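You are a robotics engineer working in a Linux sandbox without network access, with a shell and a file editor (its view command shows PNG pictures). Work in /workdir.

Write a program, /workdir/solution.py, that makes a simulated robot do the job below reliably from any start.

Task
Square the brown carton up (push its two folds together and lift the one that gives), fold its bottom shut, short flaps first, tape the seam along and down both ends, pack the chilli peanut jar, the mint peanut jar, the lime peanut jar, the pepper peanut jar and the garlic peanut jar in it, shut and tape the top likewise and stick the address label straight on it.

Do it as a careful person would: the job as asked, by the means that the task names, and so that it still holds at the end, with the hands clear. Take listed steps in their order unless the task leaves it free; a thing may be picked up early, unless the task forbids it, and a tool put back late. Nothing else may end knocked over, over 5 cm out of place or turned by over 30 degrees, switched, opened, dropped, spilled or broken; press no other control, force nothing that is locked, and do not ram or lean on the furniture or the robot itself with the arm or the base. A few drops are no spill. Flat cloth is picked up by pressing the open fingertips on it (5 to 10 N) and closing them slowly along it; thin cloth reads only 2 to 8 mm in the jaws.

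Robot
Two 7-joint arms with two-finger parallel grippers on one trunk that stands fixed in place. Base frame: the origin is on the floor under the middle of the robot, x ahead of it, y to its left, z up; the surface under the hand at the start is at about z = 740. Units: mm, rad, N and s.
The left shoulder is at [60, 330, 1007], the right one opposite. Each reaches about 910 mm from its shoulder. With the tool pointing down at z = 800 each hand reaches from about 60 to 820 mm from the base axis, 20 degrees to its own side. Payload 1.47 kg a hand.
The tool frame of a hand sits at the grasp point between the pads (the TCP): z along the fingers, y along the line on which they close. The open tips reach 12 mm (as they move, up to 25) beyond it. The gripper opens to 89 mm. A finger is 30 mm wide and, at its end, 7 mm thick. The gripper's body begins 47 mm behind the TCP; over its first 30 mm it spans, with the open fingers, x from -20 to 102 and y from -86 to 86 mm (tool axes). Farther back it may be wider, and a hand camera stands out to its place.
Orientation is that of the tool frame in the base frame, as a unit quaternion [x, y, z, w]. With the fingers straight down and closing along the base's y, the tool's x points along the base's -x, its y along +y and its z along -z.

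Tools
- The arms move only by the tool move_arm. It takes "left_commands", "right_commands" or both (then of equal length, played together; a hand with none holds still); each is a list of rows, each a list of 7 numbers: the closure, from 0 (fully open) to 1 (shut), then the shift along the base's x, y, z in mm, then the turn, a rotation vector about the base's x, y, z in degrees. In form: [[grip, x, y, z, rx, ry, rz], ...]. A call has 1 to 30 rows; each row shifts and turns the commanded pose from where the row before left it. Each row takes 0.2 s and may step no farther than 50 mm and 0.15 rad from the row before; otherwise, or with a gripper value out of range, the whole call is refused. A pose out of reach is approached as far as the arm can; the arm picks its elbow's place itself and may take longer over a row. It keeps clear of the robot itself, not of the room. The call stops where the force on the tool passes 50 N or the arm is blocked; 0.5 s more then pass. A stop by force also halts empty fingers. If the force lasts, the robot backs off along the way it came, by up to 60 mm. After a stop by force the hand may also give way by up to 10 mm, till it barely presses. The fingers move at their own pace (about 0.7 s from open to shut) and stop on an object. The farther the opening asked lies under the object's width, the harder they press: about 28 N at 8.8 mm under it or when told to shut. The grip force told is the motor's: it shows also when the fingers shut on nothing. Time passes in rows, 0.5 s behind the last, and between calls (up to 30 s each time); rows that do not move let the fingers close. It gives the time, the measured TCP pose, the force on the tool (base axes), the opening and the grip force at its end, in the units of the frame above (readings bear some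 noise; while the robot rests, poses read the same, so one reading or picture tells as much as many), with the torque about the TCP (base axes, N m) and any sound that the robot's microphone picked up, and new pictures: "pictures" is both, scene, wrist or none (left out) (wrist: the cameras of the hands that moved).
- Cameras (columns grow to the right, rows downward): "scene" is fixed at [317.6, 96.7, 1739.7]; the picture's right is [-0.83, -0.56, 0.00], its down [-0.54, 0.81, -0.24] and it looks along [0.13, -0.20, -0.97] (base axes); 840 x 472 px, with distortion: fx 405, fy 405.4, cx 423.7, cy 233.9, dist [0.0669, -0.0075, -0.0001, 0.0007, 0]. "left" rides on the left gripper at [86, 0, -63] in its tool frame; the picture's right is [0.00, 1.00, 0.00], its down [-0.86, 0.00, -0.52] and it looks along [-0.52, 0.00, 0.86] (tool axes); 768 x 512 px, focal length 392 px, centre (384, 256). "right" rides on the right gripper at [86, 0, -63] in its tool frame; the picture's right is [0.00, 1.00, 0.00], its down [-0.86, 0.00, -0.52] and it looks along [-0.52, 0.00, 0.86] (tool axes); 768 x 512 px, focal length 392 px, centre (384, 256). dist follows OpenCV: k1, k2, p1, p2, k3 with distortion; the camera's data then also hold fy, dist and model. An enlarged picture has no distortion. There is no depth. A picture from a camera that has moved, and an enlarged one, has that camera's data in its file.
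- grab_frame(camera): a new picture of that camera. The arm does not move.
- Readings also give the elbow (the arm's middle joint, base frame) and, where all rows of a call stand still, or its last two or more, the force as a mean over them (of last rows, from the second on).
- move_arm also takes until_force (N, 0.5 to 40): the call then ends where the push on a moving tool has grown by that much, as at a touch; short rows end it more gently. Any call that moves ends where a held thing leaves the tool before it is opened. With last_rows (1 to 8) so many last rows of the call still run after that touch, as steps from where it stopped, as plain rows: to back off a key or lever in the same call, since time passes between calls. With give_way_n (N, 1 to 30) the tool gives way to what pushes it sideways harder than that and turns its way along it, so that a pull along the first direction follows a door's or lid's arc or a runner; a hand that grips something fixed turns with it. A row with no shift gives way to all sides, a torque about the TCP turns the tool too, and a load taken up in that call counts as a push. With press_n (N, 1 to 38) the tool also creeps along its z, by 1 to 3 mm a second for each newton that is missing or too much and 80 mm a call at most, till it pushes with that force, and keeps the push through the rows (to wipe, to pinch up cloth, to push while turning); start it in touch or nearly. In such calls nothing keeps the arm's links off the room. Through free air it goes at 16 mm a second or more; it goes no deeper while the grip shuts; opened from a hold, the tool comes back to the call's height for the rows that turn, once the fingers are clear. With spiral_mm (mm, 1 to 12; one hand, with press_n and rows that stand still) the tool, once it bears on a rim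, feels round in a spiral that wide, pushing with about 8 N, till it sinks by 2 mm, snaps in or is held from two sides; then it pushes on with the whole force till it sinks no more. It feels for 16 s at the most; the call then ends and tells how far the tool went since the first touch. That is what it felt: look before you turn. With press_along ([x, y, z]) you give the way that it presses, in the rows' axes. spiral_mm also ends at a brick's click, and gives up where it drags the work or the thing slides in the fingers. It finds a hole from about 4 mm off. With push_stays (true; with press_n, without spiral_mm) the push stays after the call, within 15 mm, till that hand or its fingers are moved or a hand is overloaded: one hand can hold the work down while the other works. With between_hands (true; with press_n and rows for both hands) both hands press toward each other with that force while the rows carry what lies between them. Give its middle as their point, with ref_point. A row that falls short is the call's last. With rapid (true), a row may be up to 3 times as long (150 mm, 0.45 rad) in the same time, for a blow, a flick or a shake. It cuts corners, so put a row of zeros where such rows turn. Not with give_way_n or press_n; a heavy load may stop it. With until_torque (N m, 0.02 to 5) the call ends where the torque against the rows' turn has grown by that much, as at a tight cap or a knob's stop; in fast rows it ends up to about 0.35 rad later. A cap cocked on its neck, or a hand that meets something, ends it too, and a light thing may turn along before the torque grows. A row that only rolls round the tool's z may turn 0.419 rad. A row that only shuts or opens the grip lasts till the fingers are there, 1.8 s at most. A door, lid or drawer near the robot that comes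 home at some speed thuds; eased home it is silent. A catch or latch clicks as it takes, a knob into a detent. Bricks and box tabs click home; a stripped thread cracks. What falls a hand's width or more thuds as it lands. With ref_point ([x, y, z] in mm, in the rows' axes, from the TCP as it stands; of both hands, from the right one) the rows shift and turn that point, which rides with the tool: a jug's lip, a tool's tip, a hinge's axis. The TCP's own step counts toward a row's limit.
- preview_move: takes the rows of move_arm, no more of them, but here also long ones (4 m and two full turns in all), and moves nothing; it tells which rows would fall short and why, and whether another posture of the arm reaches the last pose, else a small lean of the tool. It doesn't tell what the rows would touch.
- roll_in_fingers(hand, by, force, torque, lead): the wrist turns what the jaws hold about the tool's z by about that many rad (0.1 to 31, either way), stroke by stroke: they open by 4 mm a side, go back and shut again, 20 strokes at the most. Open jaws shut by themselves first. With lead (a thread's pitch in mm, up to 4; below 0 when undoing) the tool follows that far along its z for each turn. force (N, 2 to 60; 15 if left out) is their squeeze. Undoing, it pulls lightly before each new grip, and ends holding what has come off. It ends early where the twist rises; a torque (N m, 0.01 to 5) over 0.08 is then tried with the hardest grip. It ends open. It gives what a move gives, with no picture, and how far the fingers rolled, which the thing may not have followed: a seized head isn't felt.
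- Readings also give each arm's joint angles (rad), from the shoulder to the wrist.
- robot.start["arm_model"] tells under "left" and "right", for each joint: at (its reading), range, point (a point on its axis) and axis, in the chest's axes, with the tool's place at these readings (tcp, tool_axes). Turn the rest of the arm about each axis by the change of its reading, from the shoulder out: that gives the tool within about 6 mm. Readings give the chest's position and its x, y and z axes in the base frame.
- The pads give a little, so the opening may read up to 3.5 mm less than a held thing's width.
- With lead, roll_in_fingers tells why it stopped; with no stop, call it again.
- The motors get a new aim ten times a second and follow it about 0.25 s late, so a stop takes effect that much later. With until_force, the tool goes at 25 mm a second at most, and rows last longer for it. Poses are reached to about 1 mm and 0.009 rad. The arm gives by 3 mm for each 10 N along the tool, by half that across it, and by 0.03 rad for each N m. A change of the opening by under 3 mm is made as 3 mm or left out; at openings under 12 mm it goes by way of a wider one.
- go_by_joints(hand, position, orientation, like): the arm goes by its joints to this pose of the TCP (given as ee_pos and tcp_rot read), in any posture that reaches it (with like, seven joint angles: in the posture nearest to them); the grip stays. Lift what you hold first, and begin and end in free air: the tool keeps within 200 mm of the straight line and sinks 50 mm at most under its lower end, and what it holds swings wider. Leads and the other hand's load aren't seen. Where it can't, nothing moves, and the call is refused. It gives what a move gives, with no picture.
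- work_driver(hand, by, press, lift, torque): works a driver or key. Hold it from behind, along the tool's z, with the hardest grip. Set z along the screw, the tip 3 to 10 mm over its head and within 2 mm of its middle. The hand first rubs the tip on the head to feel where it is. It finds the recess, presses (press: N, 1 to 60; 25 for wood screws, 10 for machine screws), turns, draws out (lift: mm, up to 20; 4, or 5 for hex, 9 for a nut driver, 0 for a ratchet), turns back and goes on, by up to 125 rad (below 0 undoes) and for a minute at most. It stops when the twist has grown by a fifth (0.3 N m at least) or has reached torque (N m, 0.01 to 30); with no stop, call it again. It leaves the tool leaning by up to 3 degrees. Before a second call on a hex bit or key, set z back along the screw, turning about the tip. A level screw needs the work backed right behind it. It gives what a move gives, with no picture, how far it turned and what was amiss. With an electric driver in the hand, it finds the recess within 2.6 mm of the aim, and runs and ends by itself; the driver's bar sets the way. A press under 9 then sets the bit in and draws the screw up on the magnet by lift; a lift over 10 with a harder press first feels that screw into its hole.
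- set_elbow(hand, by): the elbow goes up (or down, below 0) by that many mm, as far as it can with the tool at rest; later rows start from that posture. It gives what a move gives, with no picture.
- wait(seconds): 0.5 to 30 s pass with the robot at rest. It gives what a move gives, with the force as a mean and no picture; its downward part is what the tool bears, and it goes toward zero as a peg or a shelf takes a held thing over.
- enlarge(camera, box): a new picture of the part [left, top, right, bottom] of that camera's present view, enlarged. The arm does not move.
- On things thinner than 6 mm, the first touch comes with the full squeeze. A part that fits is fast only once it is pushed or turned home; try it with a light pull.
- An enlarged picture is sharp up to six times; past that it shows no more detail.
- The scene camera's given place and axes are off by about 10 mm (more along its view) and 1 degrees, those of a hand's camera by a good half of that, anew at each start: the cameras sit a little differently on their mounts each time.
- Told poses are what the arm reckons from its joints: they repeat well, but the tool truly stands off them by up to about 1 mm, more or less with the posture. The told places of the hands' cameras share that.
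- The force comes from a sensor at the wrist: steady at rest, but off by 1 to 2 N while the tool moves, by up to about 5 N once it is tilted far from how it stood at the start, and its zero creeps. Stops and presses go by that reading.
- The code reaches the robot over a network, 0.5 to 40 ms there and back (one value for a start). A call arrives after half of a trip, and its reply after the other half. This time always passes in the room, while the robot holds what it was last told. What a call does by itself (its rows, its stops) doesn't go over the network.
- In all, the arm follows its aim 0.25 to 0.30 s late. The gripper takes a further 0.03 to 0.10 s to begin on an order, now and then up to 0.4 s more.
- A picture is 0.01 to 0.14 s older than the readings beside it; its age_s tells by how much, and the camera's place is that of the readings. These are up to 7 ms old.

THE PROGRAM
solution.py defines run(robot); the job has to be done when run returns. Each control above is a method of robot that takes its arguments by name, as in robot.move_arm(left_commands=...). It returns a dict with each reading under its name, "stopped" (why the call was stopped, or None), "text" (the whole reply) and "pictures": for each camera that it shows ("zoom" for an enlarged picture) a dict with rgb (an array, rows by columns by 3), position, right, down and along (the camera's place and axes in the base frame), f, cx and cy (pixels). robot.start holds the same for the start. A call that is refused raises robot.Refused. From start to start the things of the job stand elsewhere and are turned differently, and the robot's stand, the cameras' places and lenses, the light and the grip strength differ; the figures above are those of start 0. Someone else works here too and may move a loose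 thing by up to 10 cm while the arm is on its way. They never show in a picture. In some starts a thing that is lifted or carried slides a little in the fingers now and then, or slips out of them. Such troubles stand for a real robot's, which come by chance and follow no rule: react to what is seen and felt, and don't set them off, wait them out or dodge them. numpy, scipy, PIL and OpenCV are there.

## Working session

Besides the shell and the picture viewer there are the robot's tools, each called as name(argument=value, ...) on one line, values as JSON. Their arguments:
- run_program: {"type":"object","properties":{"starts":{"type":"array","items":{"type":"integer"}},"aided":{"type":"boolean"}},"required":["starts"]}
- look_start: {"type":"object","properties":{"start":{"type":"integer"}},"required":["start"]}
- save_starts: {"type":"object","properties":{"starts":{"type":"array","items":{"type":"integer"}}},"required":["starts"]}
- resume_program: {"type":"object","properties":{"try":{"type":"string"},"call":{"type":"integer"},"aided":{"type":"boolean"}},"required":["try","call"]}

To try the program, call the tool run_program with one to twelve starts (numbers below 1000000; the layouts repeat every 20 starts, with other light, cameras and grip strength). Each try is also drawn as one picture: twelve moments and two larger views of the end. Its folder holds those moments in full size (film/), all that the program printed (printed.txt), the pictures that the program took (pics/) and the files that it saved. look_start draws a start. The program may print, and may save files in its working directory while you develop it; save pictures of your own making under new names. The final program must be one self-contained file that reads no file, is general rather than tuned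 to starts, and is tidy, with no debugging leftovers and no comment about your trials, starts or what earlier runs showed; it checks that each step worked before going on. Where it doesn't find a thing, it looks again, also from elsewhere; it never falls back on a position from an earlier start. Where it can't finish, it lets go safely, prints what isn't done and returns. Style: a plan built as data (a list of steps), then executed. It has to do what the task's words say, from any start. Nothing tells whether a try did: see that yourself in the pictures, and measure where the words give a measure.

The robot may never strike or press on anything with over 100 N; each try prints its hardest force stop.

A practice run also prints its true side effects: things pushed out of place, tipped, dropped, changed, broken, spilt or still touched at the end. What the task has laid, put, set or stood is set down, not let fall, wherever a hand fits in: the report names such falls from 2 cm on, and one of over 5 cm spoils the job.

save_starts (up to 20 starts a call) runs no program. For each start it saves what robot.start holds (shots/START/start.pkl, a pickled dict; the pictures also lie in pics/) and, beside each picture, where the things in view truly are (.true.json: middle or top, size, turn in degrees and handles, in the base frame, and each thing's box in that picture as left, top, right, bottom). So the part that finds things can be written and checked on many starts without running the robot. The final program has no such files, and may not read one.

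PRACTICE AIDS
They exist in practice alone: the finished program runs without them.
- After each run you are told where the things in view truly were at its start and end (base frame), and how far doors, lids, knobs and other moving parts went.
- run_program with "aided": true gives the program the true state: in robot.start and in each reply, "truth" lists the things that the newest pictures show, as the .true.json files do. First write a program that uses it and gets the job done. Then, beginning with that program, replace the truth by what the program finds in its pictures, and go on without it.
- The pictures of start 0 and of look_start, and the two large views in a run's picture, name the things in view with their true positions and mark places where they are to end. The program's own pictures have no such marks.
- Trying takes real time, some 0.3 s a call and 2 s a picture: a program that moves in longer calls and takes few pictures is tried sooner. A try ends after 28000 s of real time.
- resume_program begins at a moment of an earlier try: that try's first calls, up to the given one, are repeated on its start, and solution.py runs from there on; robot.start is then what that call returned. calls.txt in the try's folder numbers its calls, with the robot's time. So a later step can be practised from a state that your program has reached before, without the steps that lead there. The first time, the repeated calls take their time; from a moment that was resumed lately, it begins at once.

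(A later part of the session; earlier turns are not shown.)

run_program(starts=[121,123,124,126,127,129,130,131,132,136])

```text
start 121: the program ran to its end; ended at 928 s after 485 calls; force stops 0; side effects: none; picture: runs/116_start121/film.png
truly, at the start (base frame, mm): brown carton middle [506.0, -117.0, 742.0], turned -86.0 degrees; chilli peanut jar middle [387.0, 189.0, 788.0], turned -108.0 degrees; brown carton inside top [462.0, -119.0, 838.0], turned -86.0 degrees; mint peanut jar middle [418.0, 91.0, 788.0], turned -99.0 degrees; lime peanut jar middle [478.0, 175.0, 788.0], turned -90.0 degrees; pepper peanut jar middle [509.0, 77.0, 788.0], turned -108.0 degrees; garlic peanut jar middle [569.0, 161.0, 788.0], turned -99.0 degrees; address label middle [690.0, 71.0, 815.0], turned -91.0 degrees; brown carton left bottom flap middle [410.0, -103.0, 749.0], turned to 0.0 degrees (shut 90.0, open 0.0); brown carton front bottom flap middle [408.0, -123.0, 742.0], turned to 0.0 degrees (shut 90.0, open 0.0); brown carton left wall middle [505.0, -97.0, 749.0], turned to 2.0 degrees (shut 90.0, open 0.0); brown carton back bottom flap middle [420.0, -312.0, 752.0], turned to 0.0 degrees (shut 90.0, open 0.0); jar board middle [471.0, 129.0, 745.0], turned -99.0 degrees; brown carton back wall middle [519.0, -306.0, 752.0], turned to 178.0 degrees (shut 90.0, open 0.0); brown carton left top flap middle [600.0, -90.0, 749.0], turned to 0.0 degrees (shut 90.0, open 0.0); brown carton front top flap middle [605.0, -110.0, 742.0], turned to 0.0 degrees (shut 90.0, open 0.0)
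truly, at the end (base frame, mm): brown carton middle [446.0, -221.0, 792.0], turned 137.0 degrees; address label middle [479.0, -182.0, 845.0], turned -133.0 degrees; brown carton front top flap middle [478.0, -186.0, 843.0], turned to 90.1 degrees (shut 90.0, open 0.0); brown carton left top flap middle [559.0, -196.0, 839.0], turned to 89.9 degrees (shut 90.0, open 0.0); brown carton back top flap middle [540.0, -111.0, 843.0], turned to 90.1 degrees (shut 90.0, open 0.0); brown carton right top flap middle [460.0, -100.0, 839.0], turned to 89.9 degrees (shut 90.0, open 0.0); brown carton right wall middle [424.0, -69.0, 792.0], turned to 88.1 degrees (shut 90.0, open 0.0); brown carton left wall middle [595.0, -228.0, 792.0], turned to 88.1 degrees (shut 90.0, open 0.0); brown carton back wall middle [573.0, -75.0, 792.0], turned to 91.9 degrees (shut 90.0, open 0.0); jar board middle [471.0, 129.0, 745.0], turned -99.0 degrees; label feeder middle [716.0, 70.0, 777.0], turned -91.0 degrees; leaflet middle [873.0, -242.0, 873.0], turned -95.0 degrees; red tape gun middle [482.0, -541.0, 769.0], turned -6.0 degrees
truly, parts that move: brown carton left bottom flap turns from 90 (shut) to 0 (open) degrees: 0 at the start, -0.1 to 90 on the way, 89.8 at the end; brown carton front bottom flap turns from 90 (shut) to 0 (open) degrees: 0 at the start, -3.5 to 90.3 on the way, 90 at the end; brown carton left wall turns from 90 (shut) to 0 (open) degrees: 2 at the start, 2 to 128.3 on the way, 88.1 at the end; brown carton back bottom flap turns from 90 (shut) to 0 (open) degrees: 0 at the start, -3.1 to 90.3 on the way, 90 at the end; brown carton back wall turns from 90 (shut) to 0 (open) degrees: 178 at the start, 51.7 to 178 on the way, 91.9 at the end; brown carton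 left top flap turns from 90 (shut) to 0 (open) degrees: 0 at the start, -0.4 to 91.3 on the way, 89.9 at the end; brown carton front top flap turns from 90 (shut) to 0 (open) degrees: 0 at the start, -0.3 to 90.3 on the way, 90.1 at the end; brown carton back top flap turns from 90 (shut) to 0 (open) degrees: 0 at the start, 0 to 90.3 on the way, 90.1 at the end
Trying again: the tape gun has slipped out of the fingers.
The carton is packed, taped and labelled.

start 123: the program ran to its end; ended at 871 s after 456 calls; force stops 0; side effects: none; picture: runs/116_start123/film.png
truly, at the start (base frame, mm): brown carton middle [448.0, -146.0, 742.0], turned -100.0 degrees; chilli peanut jar middle [373.0, 166.0, 788.0], turned -99.0 degrees; brown carton inside top [404.0, -138.0, 838.0], turned -100.0 degrees; mint peanut jar middle [419.0, 74.0, 788.0], turned -90.0 degrees; lime peanut jar middle [465.0, 166.0, 788.0], turned -81.0 degrees; pepper peanut jar middle [511.0, 74.0, 788.0], turned -99.0 degrees; garlic peanut jar middle [557.0, 166.0, 788.0], turned -90.0 degrees; address label middle [683.0, 87.0, 815.0], turned -87.0 degrees; brown carton left wall middle [452.0, -127.0, 749.0], turned to 2.0 degrees (shut 90.0, open 0.0); brown carton left bottom flap middle [358.0, -110.0, 749.0], turned to 0.0 degrees (shut 90.0, open 0.0); brown carton front bottom flap middle [351.0, -129.0, 742.0], turned to 0.0 degrees (shut 90.0, open 0.0); brown carton left top flap middle [545.0, -144.0, 749.0], turned to 0.0 degrees (shut 90.0, open 0.0); brown carton front top flap middle [545.0, -164.0, 742.0], turned to 0.0 degrees (shut 90.0, open 0.0); brown carton back wall middle [414.0, -333.0, 752.0], turned to 178.0 degrees (shut 90.0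, open 0.0); brown carton back bottom flap middle [317.0, -315.0, 752.0], turned to 0.0 degrees (shut 90.0, open 0.0); brown carton back top flap middle [511.0, -351.0, 752.0], turned to 0.0 degrees (shut 90.0, open 0.0)
truly, at the end (base frame, mm): brown carton middle [446.0, -221.0, 792.0], turned 137.0 degrees; address label middle [480.0, -181.0, 845.0], turned -133.0 degrees; brown carton front top flap middle [479.0, -186.0, 843.0], turned to 90.2 degrees (shut 90.0, open 0.0); brown carton left top flap middle [559.0, -196.0, 839.0], turned to 89.9 degrees (shut 90.0, open 0.0); brown carton back top flap middle [541.0, -111.0, 843.0], turned to 90.2 degrees (shut 90.0, open 0.0); brown carton right top flap middle [461.0, -101.0, 839.0], turned to 89.9 degrees (shut 90.0, open 0.0); brown carton right wall middle [424.0, -69.0, 792.0], turned to 88.1 degrees (shut 90.0, open 0.0); brown carton left wall middle [596.0, -228.0, 792.0], turned to 88.1 degrees (shut 90.0, open 0.0); brown carton back wall middle [574.0, -75.0, 792.0], turned to 91.9 degrees (shut 90.0, open 0.0); jar board middle [465.0, 120.0, 745.0], turned -90.0 degrees; label feeder middle [709.0, 89.0, 777.0], turned -87.0 degrees; leaflet middle [833.0, -225.0, 873.0], turned -88.0 degrees; red tape gun middle [495.0, -546.0, 769.0], turned -14.0 degrees
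truly, parts that move: brown carton left wall turns from 90 (shut) to 0 (open) degrees: 2 at the start, 2 to 128.1 on the way, 88.1 at the end; brown carton left bottom flap turns from 90 (shut) to 0 (open) degrees: 0 at the start, -0.1 to 90 on the way, 89.8 at the end; brown carton front bottom flap turns from 90 (shut) to 0 (open) degrees: 0 at the start, -5.3 to 90.3 on the way, 90 at the end; brown carton left top flap turns from 90 (shut) to 0 (open) degrees: 0 at the start, 0 to 90.7 on the way, 89.9 at the end; brown carton front top flap turns from 90 (shut) to 0 (open) degrees: 0 at the start, -0.9 to 90.3 on the way, 90.2 at the end; brown carton back wall turns from 90 (shut) to 0 (open) degrees: 178 at the start, 51.9 to 178 on the way, 91.9 at the end; brown carton back bottom flap turns from 90 (shut) to 0 (open) degrees: 0 at the start, -4.5 to 90.3 on the way, 90 at the end; brown carton back top flap turns from 90 (shut) to 0 (open) degrees: 0 at the start, 0 to 90.3 on the way, 90.2 at the end
Trying again: the chilli jar is not between the fingers.
The carton is packed, taped and labelled.

start 124: the program ran to its end; ended at 307 s after 151 calls; force stops 1, the hardest at 57 N; side effects: none; picture: runs/116_start124/film.png
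truly, at the start (base frame, mm): brown carton middle [490.0, -135.0, 742.0], turned -79.0 degrees; chilli peanut jar middle [372.0, 177.0, 788.0], turned -105.0 degrees; brown carton inside top [446.0, -143.0, 838.0], turned -79.0 degrees; mint peanut jar middle [409.0, 81.0, 788.0], turned -96.0 degrees; lime peanut jar middle [464.0, 168.0, 788.0], turned -87.0 degrees; pepper peanut jar middle [501.0, 72.0, 788.0], turned -105.0 degrees; garlic peanut jar middle [556.0, 159.0, 788.0], turned -96.0 degrees; address label middle [681.0, 124.0, 815.0], turned -91.0 degrees; jar board middle [459.0, 122.0, 745.0], turned -96.0 degrees; brown carton left bottom flap middle [393.0, -133.0, 749.0], turned to 0.0 degrees (shut 90.0, open 0.0); brown carton left wall middle [486.0, -115.0, 749.0], turned to 2.0 degrees (shut 90.0, open 0.0); brown carton front bottom flap middle [393.0, -154.0, 742.0], turned to 0.0 degrees (shut 90.0, open 0.0); brown carton back bottom flap middle [428.0, -340.0, 752.0], turned to 0.0 degrees (shut 90.0, open 0.0); brown carton left top flap middle [579.0, -98.0, 749.0], turned to 0.0 degrees (shut 90.0, open 0.0); brown carton back wall middle [525.0, -322.0, 752.0], turned to 178.0 degrees (shut 90.0, open 0.0); brown carton front top flap middle [587.0, -117.0, 742.0], turned to 0.0 degrees (shut 90.0, open 0.0)
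truly, at the end (base frame, mm): brown carton middle [578.0, -83.0, 886.0], turned 137.0 degrees; chilli peanut jar middle [373.0, 177.0, 788.0], turned -104.0 degrees; brown carton inside top [513.0, -154.0, 931.0], turned 137.0 degrees; mint peanut jar middle [410.0, 83.0, 788.0], turned -104.0 degrees; lime peanut jar middle [350.0, 367.0, 766.0], turned 140.0 degrees; pepper peanut jar middle [571.0, 101.0, 788.0], turned -125.0 degrees; garlic peanut jar middle [588.0, 187.0, 788.0], turned -65.0 degrees; address label middle [681.0, 124.0, 815.0], turned -91.0 degrees; brown carton front bottom flap middle [546.0, -118.0, 937.0], turned to 90.3 degrees (shut 90.0, open 0.0); brown carton right bottom flap middle [459.0, -106.0, 933.0], turned to 90.0 degrees (shut 90.0, open 0.0); brown carton right wall middle [424.0, -72.0, 886.0], turned to 88.0 degrees (shut 90.0, open 0.0); brown carton back bottom flap middle [475.0, -185.0, 937.0], turned to 90.2 degrees (shut 90.0, open 0.0); brown carton left bottom flap middle [561.0, -197.0, 933.0], turned to 90.0 degrees (shut 90.0, open 0.0); red tape gun middle [526.0, 165.0, 816.0], turned -155.0 degrees; brown carton back wall middle [442.0, -220.0, 886.0], turned to 92.0 degrees (shut 90.0, open 0.0); brown carton left wall middle [596.0, -231.0, 886.0], turned to 88.0 degrees (shut 90.0, open 0.0)
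truly, parts that move: brown carton left bottom flap turns from 90 (shut) to 0 (open) degrees: 0 at the start, -0.2 to 90 on the way, 90 at the end; brown carton left wall turns from 90 (shut) to 0 (open) degrees: 2 at the start, 2 to 128.2 on the way, 88 at the end; brown carton front bottom flap turns from 90 (shut) to 0 (open) degrees: 0 at the start, -4.4 to 90.3 on the way, 90.3 at the end; brown carton back bottom flap turns from 90 (shut) to 0 (open) degrees: 0 at the start, -4.1 to 90.3 on the way, 90.2 at the end; brown carton left top flap turns from 90 (shut) to 0 (open) degrees: 0 at the start, 0 to 0.1 on the way, 0.1 at the end; brown carton back wall turns from 90 (shut) to 0 (open) degrees: 178 at the start, 51.8 to 178 on the way, 92 at the end; brown carton front top flap turns from 90 (shut) to 0 (open) degrees: 0 at the start, -0.3 to 2.3 on the way, 0.8 at the end; brown carton back top flap turns from 90 (shut) to 0 (open) degrees: 0 at the start, 0 to 3.2 on the way, 2.7 at the end
Stopped: stopped in row 12 (left hand): the force on the tool passed its limit at 57 N (the readings are from after the stop); the commanded pose is now the measured one.
Not done: tape its bottom; put the tape gun back; check the tape on its bottom; turn it over; draw it near the jars; make room for packing; pack the chilli peanut jar; pack the mint peanut jar; pack the lime peanut jar; pack the pepper peanut jar; pack the garlic peanut jar; square the carton for shutting its top; fold its top shut; take the tape gun; tape its top; put the tape gun back; check the tape on its top; peel the address label off its feeder; stick it on the carton; rub it down.

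start 126: the program ran to its end; ended at 833 s after 445 calls; force stops 0; side effects: none; picture: runs/116_start126/film.png
truly, at the start (base frame, mm): brown carton middle [448.0, -125.0, 742.0], turned -79.0 degrees; chilli peanut jar middle [353.0, 171.0, 788.0], turned -101.0 degrees; brown carton inside top [404.0, -133.0, 838.0], turned -79.0 degrees; mint peanut jar middle [395.0, 77.0, 788.0], turned -92.0 degrees; lime peanut jar middle [445.0, 168.0, 788.0], turned -83.0 degrees; pepper peanut jar middle [487.0, 74.0, 788.0], turned -101.0 degrees; garlic peanut jar middle [537.0, 164.0, 788.0], turned -92.0 degrees; address label middle [691.0, 98.0, 815.0], turned -87.0 degrees; brown carton left wall middle [444.0, -105.0, 749.0], turned to 2.0 degrees (shut 90.0, open 0.0); brown carton left bottom flap middle [351.0, -123.0, 749.0], turned to 0.0 degrees (shut 90.0, open 0.0); brown carton front bottom flap middle [351.0, -144.0, 742.0], turned to 0.0 degrees (shut 90.0, open 0.0); brown carton left top flap middle [538.0, -88.0, 749.0], turned to 0.0 degrees (shut 90.0, open 0.0); jar board middle [443.0, 122.0, 745.0], turned -92.0 degrees; brown carton front top flap middle [545.0, -107.0, 742.0], turned to 0.0 degrees (shut 90.0, open 0.0); brown carton back wall middle [484.0, -312.0, 752.0], turned to 178.0 degrees (shut 90.0, open 0.0); brown carton back bottom flap middle [386.0, -330.0, 752.0], turned to 0.0 degrees (shut 90.0, open 0.0)
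truly, at the end (base frame, mm): brown carton middle [447.0, -222.0, 792.0], turned 137.0 degrees; address label middle [479.0, -180.0, 845.0], turned -134.0 degrees; brown carton front top flap middle [480.0, -187.0, 843.0], turned to 90.1 degrees (shut 90.0, open 0.0); brown carton left top flap middle [560.0, -197.0, 839.0], turned to 89.9 degrees (shut 90.0, open 0.0); brown carton back top flap middle [542.0, -112.0, 843.0], turned to 90.1 degrees (shut 90.0, open 0.0); brown carton right top flap middle [461.0, -101.0, 839.0], turned to 89.9 degrees (shut 90.0, open 0.0); brown carton right wall middle [425.0, -69.0, 792.0], turned to 88.1 degrees (shut 90.0, open 0.0); brown carton left wall middle [596.0, -229.0, 792.0], turned to 88.1 degrees (shut 90.0, open 0.0); brown carton back wall middle [574.0, -76.0, 792.0], turned to 91.9 degrees (shut 90.0, open 0.0); jar board middle [443.0, 122.0, 745.0], turned -92.0 degrees; label feeder middle [717.0, 99.0, 777.0], turned -87.0 degrees; leaflet middle [841.0, -190.0, 873.0], turned -90.0 degrees; red tape gun middle [468.0, -527.0, 769.0], turned 14.0 degrees
truly, parts that move: brown carton left wall turns from 90 (shut) to 0 (open) degrees: 2 at the start, 2 to 128.5 on the way, 88.1 at the end; brown carton left bottom flap turns from 90 (shut) to 0 (open) degrees: 0 at the start, -0.3 to 90 on the way, 89.8 at the end; brown carton front bottom flap turns from 90 (shut) to 0 (open) degrees: 0 at the start, -7.5 to 90.3 on the way, 90 at the end; brown carton left top flap turns from 90 (shut) to 0 (open) degrees: 0 at the start, -0.5 to 90.3 on the way, 89.9 at the end; brown carton front top flap turns from 90 (shut) to 0 (open) degrees: 0 at the start, -0.3 to 90.3 on the way, 90.1 at the end; brown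 carton back wall turns from 90 (shut) to 0 (open) degrees: 178 at the start, 51.5 to 178 on the way, 91.9 at the end; brown carton back bottom flap turns from 90 (shut) to 0 (open) degrees: 0 at the start, -7.2 to 90.3 on the way, 90 at the end; brown carton back top flap turns from 90 (shut) to 0 (open) degrees: 0 at the start, 0 to 90.3 on the way, 90.1 at the end
The carton is packed, taped and labelled.

start 127: the program ran to its end; ended at 275 s after 121 calls; force stops 0; side effects: carton back bottom is still touched; carton front bottom is still touched; picture: runs/116_start127/film.png
truly, at the start (base frame, mm): brown carton middle [500.0, -157.0, 742.0], turned -89.0 degrees; chilli peanut jar middle [369.0, 176.0, 788.0], turned -106.0 degrees; brown carton inside top [455.0, -158.0, 838.0], turned -89.0 degrees; mint peanut jar middle [404.0, 79.0, 788.0], turned -97.0 degrees; lime peanut jar middle [461.0, 165.0, 788.0], turned -88.0 degrees; pepper peanut jar middle [496.0, 68.0, 788.0], turned -106.0 degrees; garlic peanut jar middle [552.0, 154.0, 788.0], turned -97.0 degrees; address label middle [683.0, 85.0, 815.0], turned -84.0 degrees; brown carton left bottom flap middle [404.0, -139.0, 749.0], turned to 0.0 degrees (shut 90.0, open 0.0); brown carton left wall middle [499.0, -137.0, 749.0], turned to 2.0 degrees (shut 90.0, open 0.0); brown carton front bottom flap middle [401.0, -159.0, 742.0], turned to 0.0 degrees (shut 90.0, open 0.0); brown carton left top flap middle [594.0, -136.0, 749.0], turned to 0.0 degrees (shut 90.0, open 0.0); brown carton front top flap middle [598.0, -156.0, 742.0], turned to 0.0 degrees (shut 90.0, open 0.0); brown carton back bottom flap middle [404.0, -349.0, 752.0], turned to 0.0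 degrees (shut 90.0, open 0.0); brown carton back wall middle [503.0, -347.0, 752.0], turned to 178.0 degrees (shut 90.0, open 0.0); jar board middle [455.0, 119.0, 745.0], turned -97.0 degrees
truly, at the end (base frame, mm): brown carton middle [580.0, -77.0, 887.0], turned 134.0 degrees; chilli peanut jar middle [369.0, 176.0, 788.0], turned -106.0 degrees; brown carton inside top [511.0, -145.0, 931.0], turned 134.0 degrees; mint peanut jar middle [404.0, 79.0, 788.0], turned -97.0 degrees; lime peanut jar middle [461.0, 165.0, 788.0], turned -88.0 degrees; pepper peanut jar middle [496.0, 68.0, 788.0], turned -106.0 degrees; garlic peanut jar middle [552.0, 154.0, 788.0], turned -97.0 degrees; address label middle [683.0, 85.0, 815.0], turned -84.0 degrees; brown carton right bottom flap middle [459.0, -94.0, 934.0], turned to 89.7 degrees (shut 90.0, open 0.0); brown carton back bottom flap middle [471.0, -174.0, 940.0], turned to 87.6 degrees (shut 90.0, open 0.0); brown carton right wall middle [427.0, -58.0, 886.0], turned to 88.0 degrees (shut 90.0, open 0.0); brown carton front bottom flap middle [546.0, -111.0, 940.0], turned to 87.6 degrees (shut 90.0, open 0.0); red tape gun middle [718.0, -575.0, 767.0], turned -156.0 degrees; brown carton back wall middle [437.0, -207.0, 887.0], turned to 92.0 degrees (shut 90.0, open 0.0); brown carton left bottom flap middle [557.0, -191.0, 934.0], turned to 89.7 degrees (shut 90.0, open 0.0); brown carton right top flap middle [428.0, -59.0, 791.0], turned to 0.5 degrees (shut 90.0, open 0.0)
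truly, parts that move: brown carton left bottom flap turns from 90 (shut) to 0 (open) degrees: 0 at the start, -0.1 to 90 on the way, 89.7 at the end; brown carton left wall turns from 90 (shut) to 0 (open) degrees: 2 at the start, 2 to 128.5 on the way, 88 at the end; brown carton front bottom flap turns from 90 (shut) to 0 (open) degrees: 0 at the start, -4.5 to 90.2 on the way, 87.6 at the end; brown carton left top flap turns from 90 (shut) to 0 (open) degrees: 0 at the start, 0 to 0.1 on the way, 0.1 at the end; brown carton front top flap turns from 90 (shut) to 0 (open) degrees: 0 at the start, 0 to 0 on the way, 0 at the end; brown carton back bottom flap turns from 90 (shut) to 0 (open) degrees: 0 at the start, -4.1 to 90.3 on the way, 87.6 at the end; brown carton back wall turns from 90 (shut) to 0 (open) degrees: 178 at the start, 51.5 to 178 on the way, 92 at the end; brown carton back top flap turns from 90 (shut) to 0 (open) degrees: 0 at the start, 0 to 2.6 on the way, 1.8 at the end
Trying again: the tape gun has slipped out of the fingers.
Stopped: a pose is out of reach.
Not done: take the tape gun; tape its bottom; put the tape gun back; check the tape on its bottom; turn it over; draw it near the jars; make room for packing; pack the chilli peanut jar; pack the mint peanut jar; pack the lime peanut jar; pack the pepper peanut jar; pack the garlic peanut jar; square the carton for shutting its top; fold its top shut; take the tape gun; tape its top; put the tape gun back; check the tape on its top; peel the address label off its feeder; stick it on the carton; rub it down.

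start 129: the program ran to its end; ended at 841 s after 448 calls; force stops 0; side effects: none; picture: runs/116_start129/film.png
truly, at the start (base frame, mm): brown carton middle [469.0, -143.0, 742.0], turned -87.0 degrees; chilli peanut jar middle [374.0, 162.0, 788.0], turned -97.0 degrees; brown carton inside top [424.0, -145.0, 838.0], turned -87.0 degrees; mint peanut jar middle [423.0, 71.0, 788.0], turned -88.0 degrees; lime peanut jar middle [466.0, 165.0, 788.0], turned -79.0 degrees; pepper peanut jar middle [515.0, 74.0, 788.0], turned -97.0 degrees; garlic peanut jar middle [558.0, 168.0, 788.0], turned -88.0 degrees; address label middle [682.0, 132.0, 815.0], turned -108.0 degrees; brown carton left wall middle [468.0, -123.0, 749.0], turned to 2.0 degrees (shut 90.0, open 0.0); brown carton left bottom flap middle [373.0, -128.0, 749.0], turned to 0.0 degrees (shut 90.0, open 0.0); brown carton front bottom flap middle [370.0, -148.0, 742.0], turned to 0.0 degrees (shut 90.0, open 0.0); brown carton left top flap middle [562.0, -118.0, 749.0], turned to 0.0 degrees (shut 90.0, open 0.0); brown carton back wall middle [479.0, -332.0, 752.0], turned to 178.0 degrees (shut 90.0, open 0.0); brown carton front top flap middle [567.0, -137.0, 742.0], turned to 0.0 degrees (shut 90.0, open 0.0); brown carton back bottom flap middle [380.0, -338.0, 752.0], turned to 0.0 degrees (shut 90.0, open 0.0); brown carton back top flap middle [578.0, -327.0, 752.0], turned to 0.0 degrees (shut 90.0, open 0.0)
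truly, at the end (base frame, mm): brown carton middle [447.0, -222.0, 792.0], turned 137.0 degrees; address label middle [479.0, -181.0, 845.0], turned -133.0 degrees; brown carton front top flap middle [479.0, -187.0, 843.0], turned to 90.1 degrees (shut 90.0, open 0.0); brown carton left top flap middle [559.0, -197.0, 839.0], turned to 89.9 degrees (shut 90.0, open 0.0); brown carton back top flap middle [541.0, -111.0, 843.0], turned to 90.1 degrees (shut 90.0, open 0.0); brown carton right top flap middle [461.0, -101.0, 839.0], turned to 89.9 degrees (shut 90.0, open 0.0); brown carton right wall middle [425.0, -70.0, 792.0], turned to 88.0 degrees (shut 90.0, open 0.0); brown carton left wall middle [596.0, -229.0, 792.0], turned to 88.0 degrees (shut 90.0, open 0.0); brown carton back wall middle [574.0, -76.0, 792.0], turned to 92.0 degrees (shut 90.0, open 0.0); jar board middle [467.0, 119.0, 745.0], turned -88.0 degrees; label feeder middle [706.0, 125.0, 777.0], turned -108.0 degrees; leaflet middle [838.0, -217.0, 873.0], turned -76.0 degrees; red tape gun middle [503.0, -557.0, 769.0], turned 8.0 degrees
truly, parts that move: brown carton left wall turns from 90 (shut) to 0 (open) degrees: 2 at the start, 2 to 127.9 on the way, 88 at the end; brown carton left bottom flap turns from 90 (shut) to 0 (open) degrees: 0 at the start, -0.8 to 90 on the way, 89.8 at the end; brown carton front bottom flap turns from 90 (shut) to 0 (open) degrees: 0 at the start, -4.2 to 90.3 on the way, 90 at the end; brown carton left top flap turns from 90 (shut) to 0 (open) degrees: 0 at the start, -0.5 to 90.7 on the way, 89.9 at the end; brown carton back wall turns from 90 (shut) to 0 (open) degrees: 178 at the start, 52.1 to 178 on the way, 92 at the end; brown carton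 front top flap turns from 90 (shut) to 0 (open) degrees: 0 at the start, -0.8 to 90.3 on the way, 90.1 at the end; brown carton back bottom flap turns from 90 (shut) to 0 (open) degrees: 0 at the start, -3.9 to 90.3 on the way, 90 at the end; brown carton back top flap turns from 90 (shut) to 0 (open) degrees: 0 at the start, 0 to 90.3 on the way, 90.1 at the end
The carton is packed, taped and labelled.

start 130: the program ran to its end; ended at 668 s after 376 calls; force stops 1, the hardest at 50 N; side effects: none; picture: runs/116_start130/film.png
truly, at the start (base frame, mm): brown carton middle [477.0, -149.0, 742.0], turned -65.0 degrees; chilli peanut jar middle [372.0, 175.0, 788.0], turned -103.0 degrees; brown carton inside top [436.0, -168.0, 838.0], turned -65.0 degrees; mint peanut jar middle [411.0, 80.0, 788.0], turned -94.0 degrees; lime peanut jar middle [464.0, 168.0, 788.0], turned -85.0 degrees; pepper peanut jar middle [503.0, 73.0, 788.0], turned -103.0 degrees; garlic peanut jar middle [555.0, 161.0, 788.0], turned -94.0 degrees; address label middle [694.0, 107.0, 815.0], turned -114.0 degrees; jar board middle [460.0, 122.0, 745.0], turned -94.0 degrees; brown carton left bottom flap middle [382.0, -170.0, 749.0], turned to 0.0 degrees (shut 90.0, open 0.0); brown carton left wall middle [469.0, -131.0, 749.0], turned to 2.0 degrees (shut 90.0, open 0.0); brown carton front bottom flap middle [387.0, -190.0, 742.0], turned to 0.0 degrees (shut 90.0, open 0.0); brown carton left top flap middle [555.0, -91.0, 749.0], turned to 0.0 degrees (shut 90.0, open 0.0); brown carton front top flap middle [567.0, -107.0, 742.0], turned to 0.0 degrees (shut 90.0, open 0.0); label feeder middle [718.0, 97.0, 777.0], turned -114.0 degrees
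truly, at the end (base frame, mm): brown carton middle [349.0, -174.0, 792.0], turned 109.0 degrees; chilli peanut jar middle [464.0, -206.0, 785.0], turned -117.0 degrees; mint peanut jar middle [438.0, -135.0, 783.0], turned -141.0 degrees; lime peanut jar middle [422.0, -73.0, 785.0], turned -120.0 degrees; pepper peanut jar middle [623.0, 49.0, 778.0], turned -99.0 degrees; garlic peanut jar middle [555.0, 161.0, 788.0], turned -94.0 degrees; address label middle [694.0, 107.0, 815.0], turned -114.0 degrees; brown carton back top flap middle [529.0, -105.0, 891.0], turned to 1.3 degrees (shut 90.0, open 0.0); label feeder middle [718.0, 97.0, 777.0], turned -114.0 degrees; brown carton right top flap middle [401.0, -29.0, 887.0], turned to -0.8 degrees (shut 90.0, open 0.0); brown carton back wall middle [530.0, -105.0, 792.0], turned to 92.0 degrees (shut 90.0, open 0.0); brown carton left top flap middle [478.0, -250.0, 887.0], turned to 0.3 degrees (shut 90.0, open 0.0); jar board middle [460.0, 122.0, 745.0], turned -94.0 degrees; brown carton right wall middle [401.0, -29.0, 792.0], turned to 88.0 degrees (shut 90.0, open 0.0); brown carton back bottom flap middle [484.0, -121.0, 742.0], turned to 90.1 degrees (shut 90.0, open 0.0); brown carton right bottom flap middle [418.0, -74.0, 745.0], turned to 89.8 degrees (shut 90.0, open 0.0)
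truly, parts that move: brown carton left bottom flap turns from 90 (shut) to 0 (open) degrees: 0 at the start, -0.4 to 90 on the way, 89.8 at the end; brown carton left wall turns from 90 (shut) to 0 (open) degrees: 2 at the start, 2 to 127.4 on the way, 88 at the end; brown carton front bottom flap turns from 90 (shut) to 0 (open) degrees: 0 at the start, -5.1 to 90.3 on the way, 90.1 at the end; brown carton left top flap turns from 90 (shut) to 0 (open) degrees: 0 at the start, 0 to 0.3 on the way, 0.3 at the end; brown carton front top flap turns from 90 (shut) to 0 (open) degrees: 0 at the start, 0 to 1.2 on the way, 1.2 at the end; brown carton back bottom flap turns from 90 (shut) to 0 (open) degrees: 0 at the start, -4.9 to 90.3 on the way, 90.1 at the end; brown carton back wall turns from 90 (shut) to 0 (open) degrees: 178 at the start, 52.6 to 178 on the way, 92 at the end; brown carton back top flap turns from 90 (shut) to 0 (open) degrees: 0 at the start, 0 to 3.8 on the way, 1.3 at the end
Trying again: stopped in row 5 (right hand): the force on the tool passed its limit at 50 N (the readings are from after the stop); the commanded pose is now the measured one.
Trying again: the pepper jar has slipped out of the fingers.
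Stopped: the fallen pepper jar is not to be seen.
Not done: pack the pepper peanut jar; pack the garlic peanut jar; square the carton for shutting its top; fold its top shut; take the tape gun; tape its top; put the tape gun back; check the tape on its top; peel the address label off its feeder; stick it on the carton; rub it down.

start 131: the program ran to its end; ended at 822 s after 444 calls; force stops 0; side effects: none; picture: runs/116_start131/film.png
truly, at the start (base frame, mm): brown carton middle [483.0, -135.0, 742.0], turned -77.0 degrees; chilli peanut jar middle [364.0, 183.0, 788.0], turned -106.0 degrees; brown carton inside top [439.0, -145.0, 838.0], turned -77.0 degrees; mint peanut jar middle [399.0, 86.0, 788.0], turned -97.0 degrees; lime peanut jar middle [456.0, 172.0, 788.0], turned -88.0 degrees; pepper peanut jar middle [490.0, 75.0, 788.0], turned -106.0 degrees; garlic peanut jar middle [547.0, 160.0, 788.0], turned -97.0 degrees; address label middle [702.0, 68.0, 815.0], turned -87.0 degrees; jar board middle [450.0, 126.0, 745.0], turned -97.0 degrees; brown carton left wall middle [479.0, -116.0, 749.0], turned to 2.0 degrees (shut 90.0, open 0.0); brown carton left bottom flap middle [386.0, -137.0, 749.0], turned to 0.0 degrees (shut 90.0, open 0.0); brown carton front bottom flap middle [387.0, -157.0, 742.0], turned to 0.0 degrees (shut 90.0, open 0.0); brown carton left top flap middle [571.0, -95.0, 749.0], turned to 0.0 degrees (shut 90.0, open 0.0); brown carton front top flap middle [579.0, -114.0, 742.0], turned to 0.0 degrees (shut 90.0, open 0.0); brown carton back wall middle [525.0, -321.0, 752.0], turned to 178.0 degrees (shut 90.0, open 0.0); brown carton back bottom flap middle [428.0, -342.0, 752.0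], turned to 0.0 degrees (shut 90.0, open 0.0)
truly, at the end (base frame, mm): brown carton middle [443.0, -222.0, 792.0], turned 135.0 degrees; address label middle [476.0, -183.0, 845.0], turned -135.0 degrees; brown carton front top flap middle [477.0, -188.0, 843.0], turned to 90.1 degrees (shut 90.0, open 0.0); brown carton left top flap middle [557.0, -200.0, 839.0], turned to 89.9 degrees (shut 90.0, open 0.0); brown carton back top flap middle [541.0, -114.0, 843.0], turned to 90.1 degrees (shut 90.0, open 0.0); brown carton right top flap middle [461.0, -102.0, 839.0], turned to 89.9 degrees (shut 90.0, open 0.0); brown carton right wall middle [426.0, -69.0, 792.0], turned to 88.0 degrees (shut 90.0, open 0.0); brown carton left wall middle [592.0, -233.0, 792.0], turned to 88.0 degrees (shut 90.0, open 0.0); brown carton back wall middle [575.0, -80.0, 792.0], turned to 92.0 degrees (shut 90.0, open 0.0); jar board middle [450.0, 126.0, 745.0], turned -97.0 degrees; label feeder middle [728.0, 69.0, 777.0], turned -87.0 degrees; red tape gun middle [480.0, -537.0, 769.0], turned 2.0 degrees; leaflet middle [883.0, -246.0, 873.0], turned -93.0 degrees
truly, parts that move: brown carton left wall turns from 90 (shut) to 0 (open) degrees: 2 at the start, 2 to 128.2 on the way, 88 at the end; brown carton left bottom flap turns from 90 (shut) to 0 (open) degrees: 0 at the start, -0.2 to 90 on the way, 89.8 at the end; brown carton front bottom flap turns from 90 (shut) to 0 (open) degrees: 0 at the start, -4 to 90.3 on the way, 90 at the end; brown carton left top flap turns from 90 (shut) to 0 (open) degrees: 0 at the start, -0.5 to 91.5 on the way, 89.9 at the end; brown carton front top flap turns from 90 (shut) to 0 (open) degrees: 0 at the start, 0 to 90.3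 on the way, 90.1 at the end; brown carton back wall turns from 90 (shut) to 0 (open) degrees: 178 at the start, 51.8 to 178 on the way, 92 at the end; brown carton back bottom flap turns from 90 (shut) to 0 (open) degrees: 0 at the start, -3.8 to 90.3 on the way, 90 at the end; brown carton back top flap turns from 90 (shut) to 0 (open) degrees: 0 at the start, 0 to 90.3 on the way, 90.1 at the end
The carton is packed, taped and labelled.

start 132: the program ran to its end; ended at 854 s after 460 calls; force stops 0; side effects: none; picture: runs/116_start132/film.png
truly, at the start (base frame, mm): brown carton middle [493.0, -118.0, 742.0], turned -90.0 degrees; chilli peanut jar middle [362.0, 178.0, 788.0], turned -101.0 degrees; brown carton inside top [448.0, -118.0, 838.0], turned -90.0 degrees; mint peanut jar middle [404.0, 84.0, 788.0], turned -92.0 degrees; lime peanut jar middle [454.0, 174.0, 788.0], turned -83.0 degrees; pepper peanut jar middle [496.0, 80.0, 788.0], turned -101.0 degrees; garlic peanut jar middle [546.0, 170.0, 788.0], turned -92.0 degrees; address label middle [699.0, 108.0, 815.0], turned -58.0 degrees; jar board middle [452.0, 128.0, 745.0], turned -92.0 degrees; brown carton left bottom flap middle [398.0, -98.0, 749.0], turned to 0.0 degrees (shut 90.0, open 0.0); brown carton front bottom flap middle [394.0, -118.0, 742.0], turned to 0.0 degrees (shut 90.0, open 0.0); brown carton left wall middle [493.0, -98.0, 749.0], turned to 2.0 degrees (shut 90.0, open 0.0); label feeder middle [721.0, 122.0, 777.0], turned -58.0 degrees; brown carton back bottom flap middle [394.0, -308.0, 752.0], turned to 0.0 degrees (shut 90.0, open 0.0); brown carton left top flap middle [588.0, -98.0, 749.0], turned to 0.0 degrees (shut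 90.0, open 0.0); brown carton front top flap middle [591.0, -118.0, 742.0], turned to 0.0 degrees (shut 90.0, open 0.0)
truly, at the end (base frame, mm): brown carton middle [445.0, -225.0, 792.0], turned 136.0 degrees; address label middle [477.0, -186.0, 845.0], turned -134.0 degrees; brown carton front top flap middle [478.0, -190.0, 843.0], turned to 90.2 degrees (shut 90.0, open 0.0); brown carton left top flap middle [558.0, -200.0, 839.0], turned to 89.9 degrees (shut 90.0, open 0.0); brown carton back top flap middle [540.0, -115.0, 843.0], turned to 90.2 degrees (shut 90.0, open 0.0); brown carton right top flap middle [460.0, -104.0, 839.0], turned to 89.9 degrees (shut 90.0, open 0.0); brown carton right wall middle [424.0, -72.0, 792.0], turned to 88.0 degrees (shut 90.0, open 0.0); brown carton left wall middle [594.0, -232.0, 792.0], turned to 88.0 degrees (shut 90.0, open 0.0); brown carton back wall middle [573.0, -80.0, 792.0], turned to 92.0 degrees (shut 90.0, open 0.0); jar board middle [452.0, 128.0, 745.0], turned -92.0 degrees; label feeder middle [721.0, 122.0, 777.0], turned -58.0 degrees; leaflet middle [836.0, -256.0, 873.0], turned -95.0 degrees; red tape gun middle [481.0, -528.0, 769.0], turned -6.0 degrees
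truly, parts that move: brown carton left bottom flap turns from 90 (shut) to 0 (open) degrees: 0 at the start, -0.5 to 90 on the way, 89.8 at the end; brown carton front bottom flap turns from 90 (shut) to 0 (open) degrees: 0 at the start, -5.2 to 90.3 on the way, 90 at the end; brown carton left wall turns from 90 (shut) to 0 (open) degrees: 2 at the start, 2 to 128.2 on the way, 88 at the end; brown carton back bottom flap turns from 90 (shut) to 0 (open) degrees: 0 at the start, -4.8 to 90.3 on the way, 90 at the end; brown carton left top flap turns from 90 (shut) to 0 (open) degrees: 0 at the start, -0.6 to 91.2 on the way, 89.9 at the end; brown carton front top flap turns from 90 (shut) to 0 (open) degrees: 0 at the start, -0.2 to 90.3 on the way, 90.2 at the end; brown carton back wall turns from 90 (shut) to 0 (open) degrees: 178 at the start, 51.8 to 178 on the way, 92 at the end; brown carton back top flap turns from 90 (shut) to 0 (open) degrees: 0 at the start, 0 to 90.3 on the way, 90.2 at the end
Trying again: the lime jar is not between the fingers.
The carton is packed, taped and labelled.

start 136: the program ran to its end; ended at 846 s after 443 calls; force stops 0; side effects: none; picture: runs/116_start136/film.png
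truly, at the start (base frame, mm): brown carton middle [475.0, -125.0, 742.0], turned -90.0 degrees; chilli peanut jar middle [373.0, 166.0, 788.0], turned -99.0 degrees; brown carton inside top [430.0, -125.0, 838.0], turned -90.0 degrees; mint peanut jar middle [419.0, 74.0, 788.0], turned -90.0 degrees; lime peanut jar middle [465.0, 166.0, 788.0], turned -81.0 degrees; pepper peanut jar middle [511.0, 74.0, 788.0], turned -99.0 degrees; garlic peanut jar middle [557.0, 166.0, 788.0], turned -90.0 degrees; address label middle [669.0, 85.0, 815.0], turned -90.0 degrees; jar board middle [465.0, 120.0, 745.0], turned -90.0 degrees; brown carton left bottom flap middle [380.0, -105.0, 749.0], turned to 0.0 degrees (shut 90.0, open 0.0); brown carton front bottom flap middle [376.0, -125.0, 742.0], turned to 0.0 degrees (shut 90.0, open 0.0); brown carton left wall middle [475.0, -105.0, 749.0], turned to 2.0 degrees (shut 90.0, open 0.0); brown carton back bottom flap middle [376.0, -315.0, 752.0], turned to 0.0 degrees (shut 90.0, open 0.0); brown carton left top flap middle [570.0, -105.0, 749.0], turned to 0.0 degrees (shut 90.0, open 0.0); brown carton front top flap middle [574.0, -125.0, 742.0], turned to 0.0 degrees (shut 90.0, open 0.0); brown carton back wall middle [475.0, -315.0, 752.0], turned to 178.0 degrees (shut 90.0, open 0.0)
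truly, at the end (base frame, mm): brown carton middle [444.0, -223.0, 792.0], turned 136.0 degrees; address label middle [476.0, -183.0, 845.0], turned -134.0 degrees; brown carton front top flap middle [477.0, -189.0, 843.0], turned to 90.2 degrees (shut 90.0, open 0.0); brown carton left top flap middle [557.0, -200.0, 839.0], turned to 89.9 degrees (shut 90.0, open 0.0); brown carton back top flap middle [540.0, -114.0, 843.0], turned to 90.2 degrees (shut 90.0, open 0.0); brown carton right top flap middle [460.0, -103.0, 839.0], turned to 89.9 degrees (shut 90.0, open 0.0); brown carton right wall middle [424.0, -70.0, 792.0], turned to 88.1 degrees (shut 90.0, open 0.0); brown carton left wall middle [593.0, -232.0, 792.0], turned to 88.1 degrees (shut 90.0, open 0.0); brown carton back wall middle [573.0, -79.0, 792.0], turned to 91.9 degrees (shut 90.0, open 0.0); jar board middle [465.0, 120.0, 745.0], turned -90.0 degrees; label feeder middle [695.0, 85.0, 777.0], turned -90.0 degrees; leaflet middle [845.0, -220.0, 873.0], turned -90.0 degrees; red tape gun middle [505.0, -537.0, 769.0], turned -1.0 degrees
truly, parts that move: brown carton left bottom flap turns from 90 (shut) to 0 (open) degrees: 0 at the start, -0.3 to 90 on the way, 89.8 at the end; brown carton front bottom flap turns from 90 (shut) to 0 (open) degrees: 0 at the start, -12.1 to 90.3 on the way, 90 at the end; brown carton left wall turns from 90 (shut) to 0 (open) degrees: 2 at the start, 2 to 128 on the way, 88.1 at the end; brown carton back bottom flap turns from 90 (shut) to 0 (open) degrees: 0 at the start, -12.3 to 90.3 on the way, 90 at the end; brown carton left top flap turns from 90 (shut) to 0 (open) degrees: 0 at the start, -0.3 to 90.6 on the way, 89.9 at the end; brown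 carton front top flap turns from 90 (shut) to 0 (open) degrees: 0 at the start, -1.3 to 90.3 on the way, 90.2 at the end; brown carton back wall turns from 90 (shut) to 0 (open) degrees: 178 at the start, 52 to 178 on the way, 91.9 at the end; brown carton back top flap turns from 90 (shut) to 0 (open) degrees: 0 at the start, 0 to 90.3 on the way, 90.2 at the end
The carton is packed, taped and labelled.
```

```bash
cd /workdir; ls runs | tail -15; ls runs/116_start124; cat runs/116_start124/printed.txt; sed -n 125,175p runs/116_start124/calls.txt | cut -c1-260
```

```text
112_start208
113_start208
114_start237
114_start243
115_start236
116_start121
116_start123
116_start124
116_start126
116_start127
116_start129
116_start130
116_start131
116_start132
116_start136
calls.txt
film
film.png
pics
printed.txt
solution.py
Stopped: stopped in row 12 (left hand): the force on the tool passed its limit at 57 N (the readings are from after the stop); the commanded pose is now the measured one.
Not done: tape its bottom; put the tape gun back; check the tape on its bottom; turn it over; draw it near the jars; make room for packing; pack the chilli peanut jar; pack the mint peanut jar; pack the lime peanut jar; pack the pepper peanut jar; pack the garlic peanut jar; square the carton for shutting its top; fold its top shut; take the tape gun; tape its top; put the tape gun back; check the tape on its top; peel the address label off its feeder; stick it on the carton; rub it down.
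125 254.9 s wait
126 256.6 s move_arm
127 257.8 s move_arm
128 260.1 s move_arm
129 263.5 s move_arm
130 266.4 s move_arm
131 269.3 s move_arm
132 273.5 s move_arm
133 274.5 s wait
134 275.9 s move_arm
135 276.8 s move_arm
136 277.8 s move_arm
137 278.7 s move_arm
138 281.1 s move_arm
139 284.2 s move_arm
140 286.2 s move_arm
141 287.5 s move_arm
142 288.9 s move_arm
143 290.6 s move_arm
144 293.0 s move_arm
145 294.1 s wait
146 294.1 s grab_frame
147 297.0 s move_arm
148 298.6 s move_arm
149 299.6 s move_arm
150 301.3 s move_arm
151 307.2 s move_arm
```

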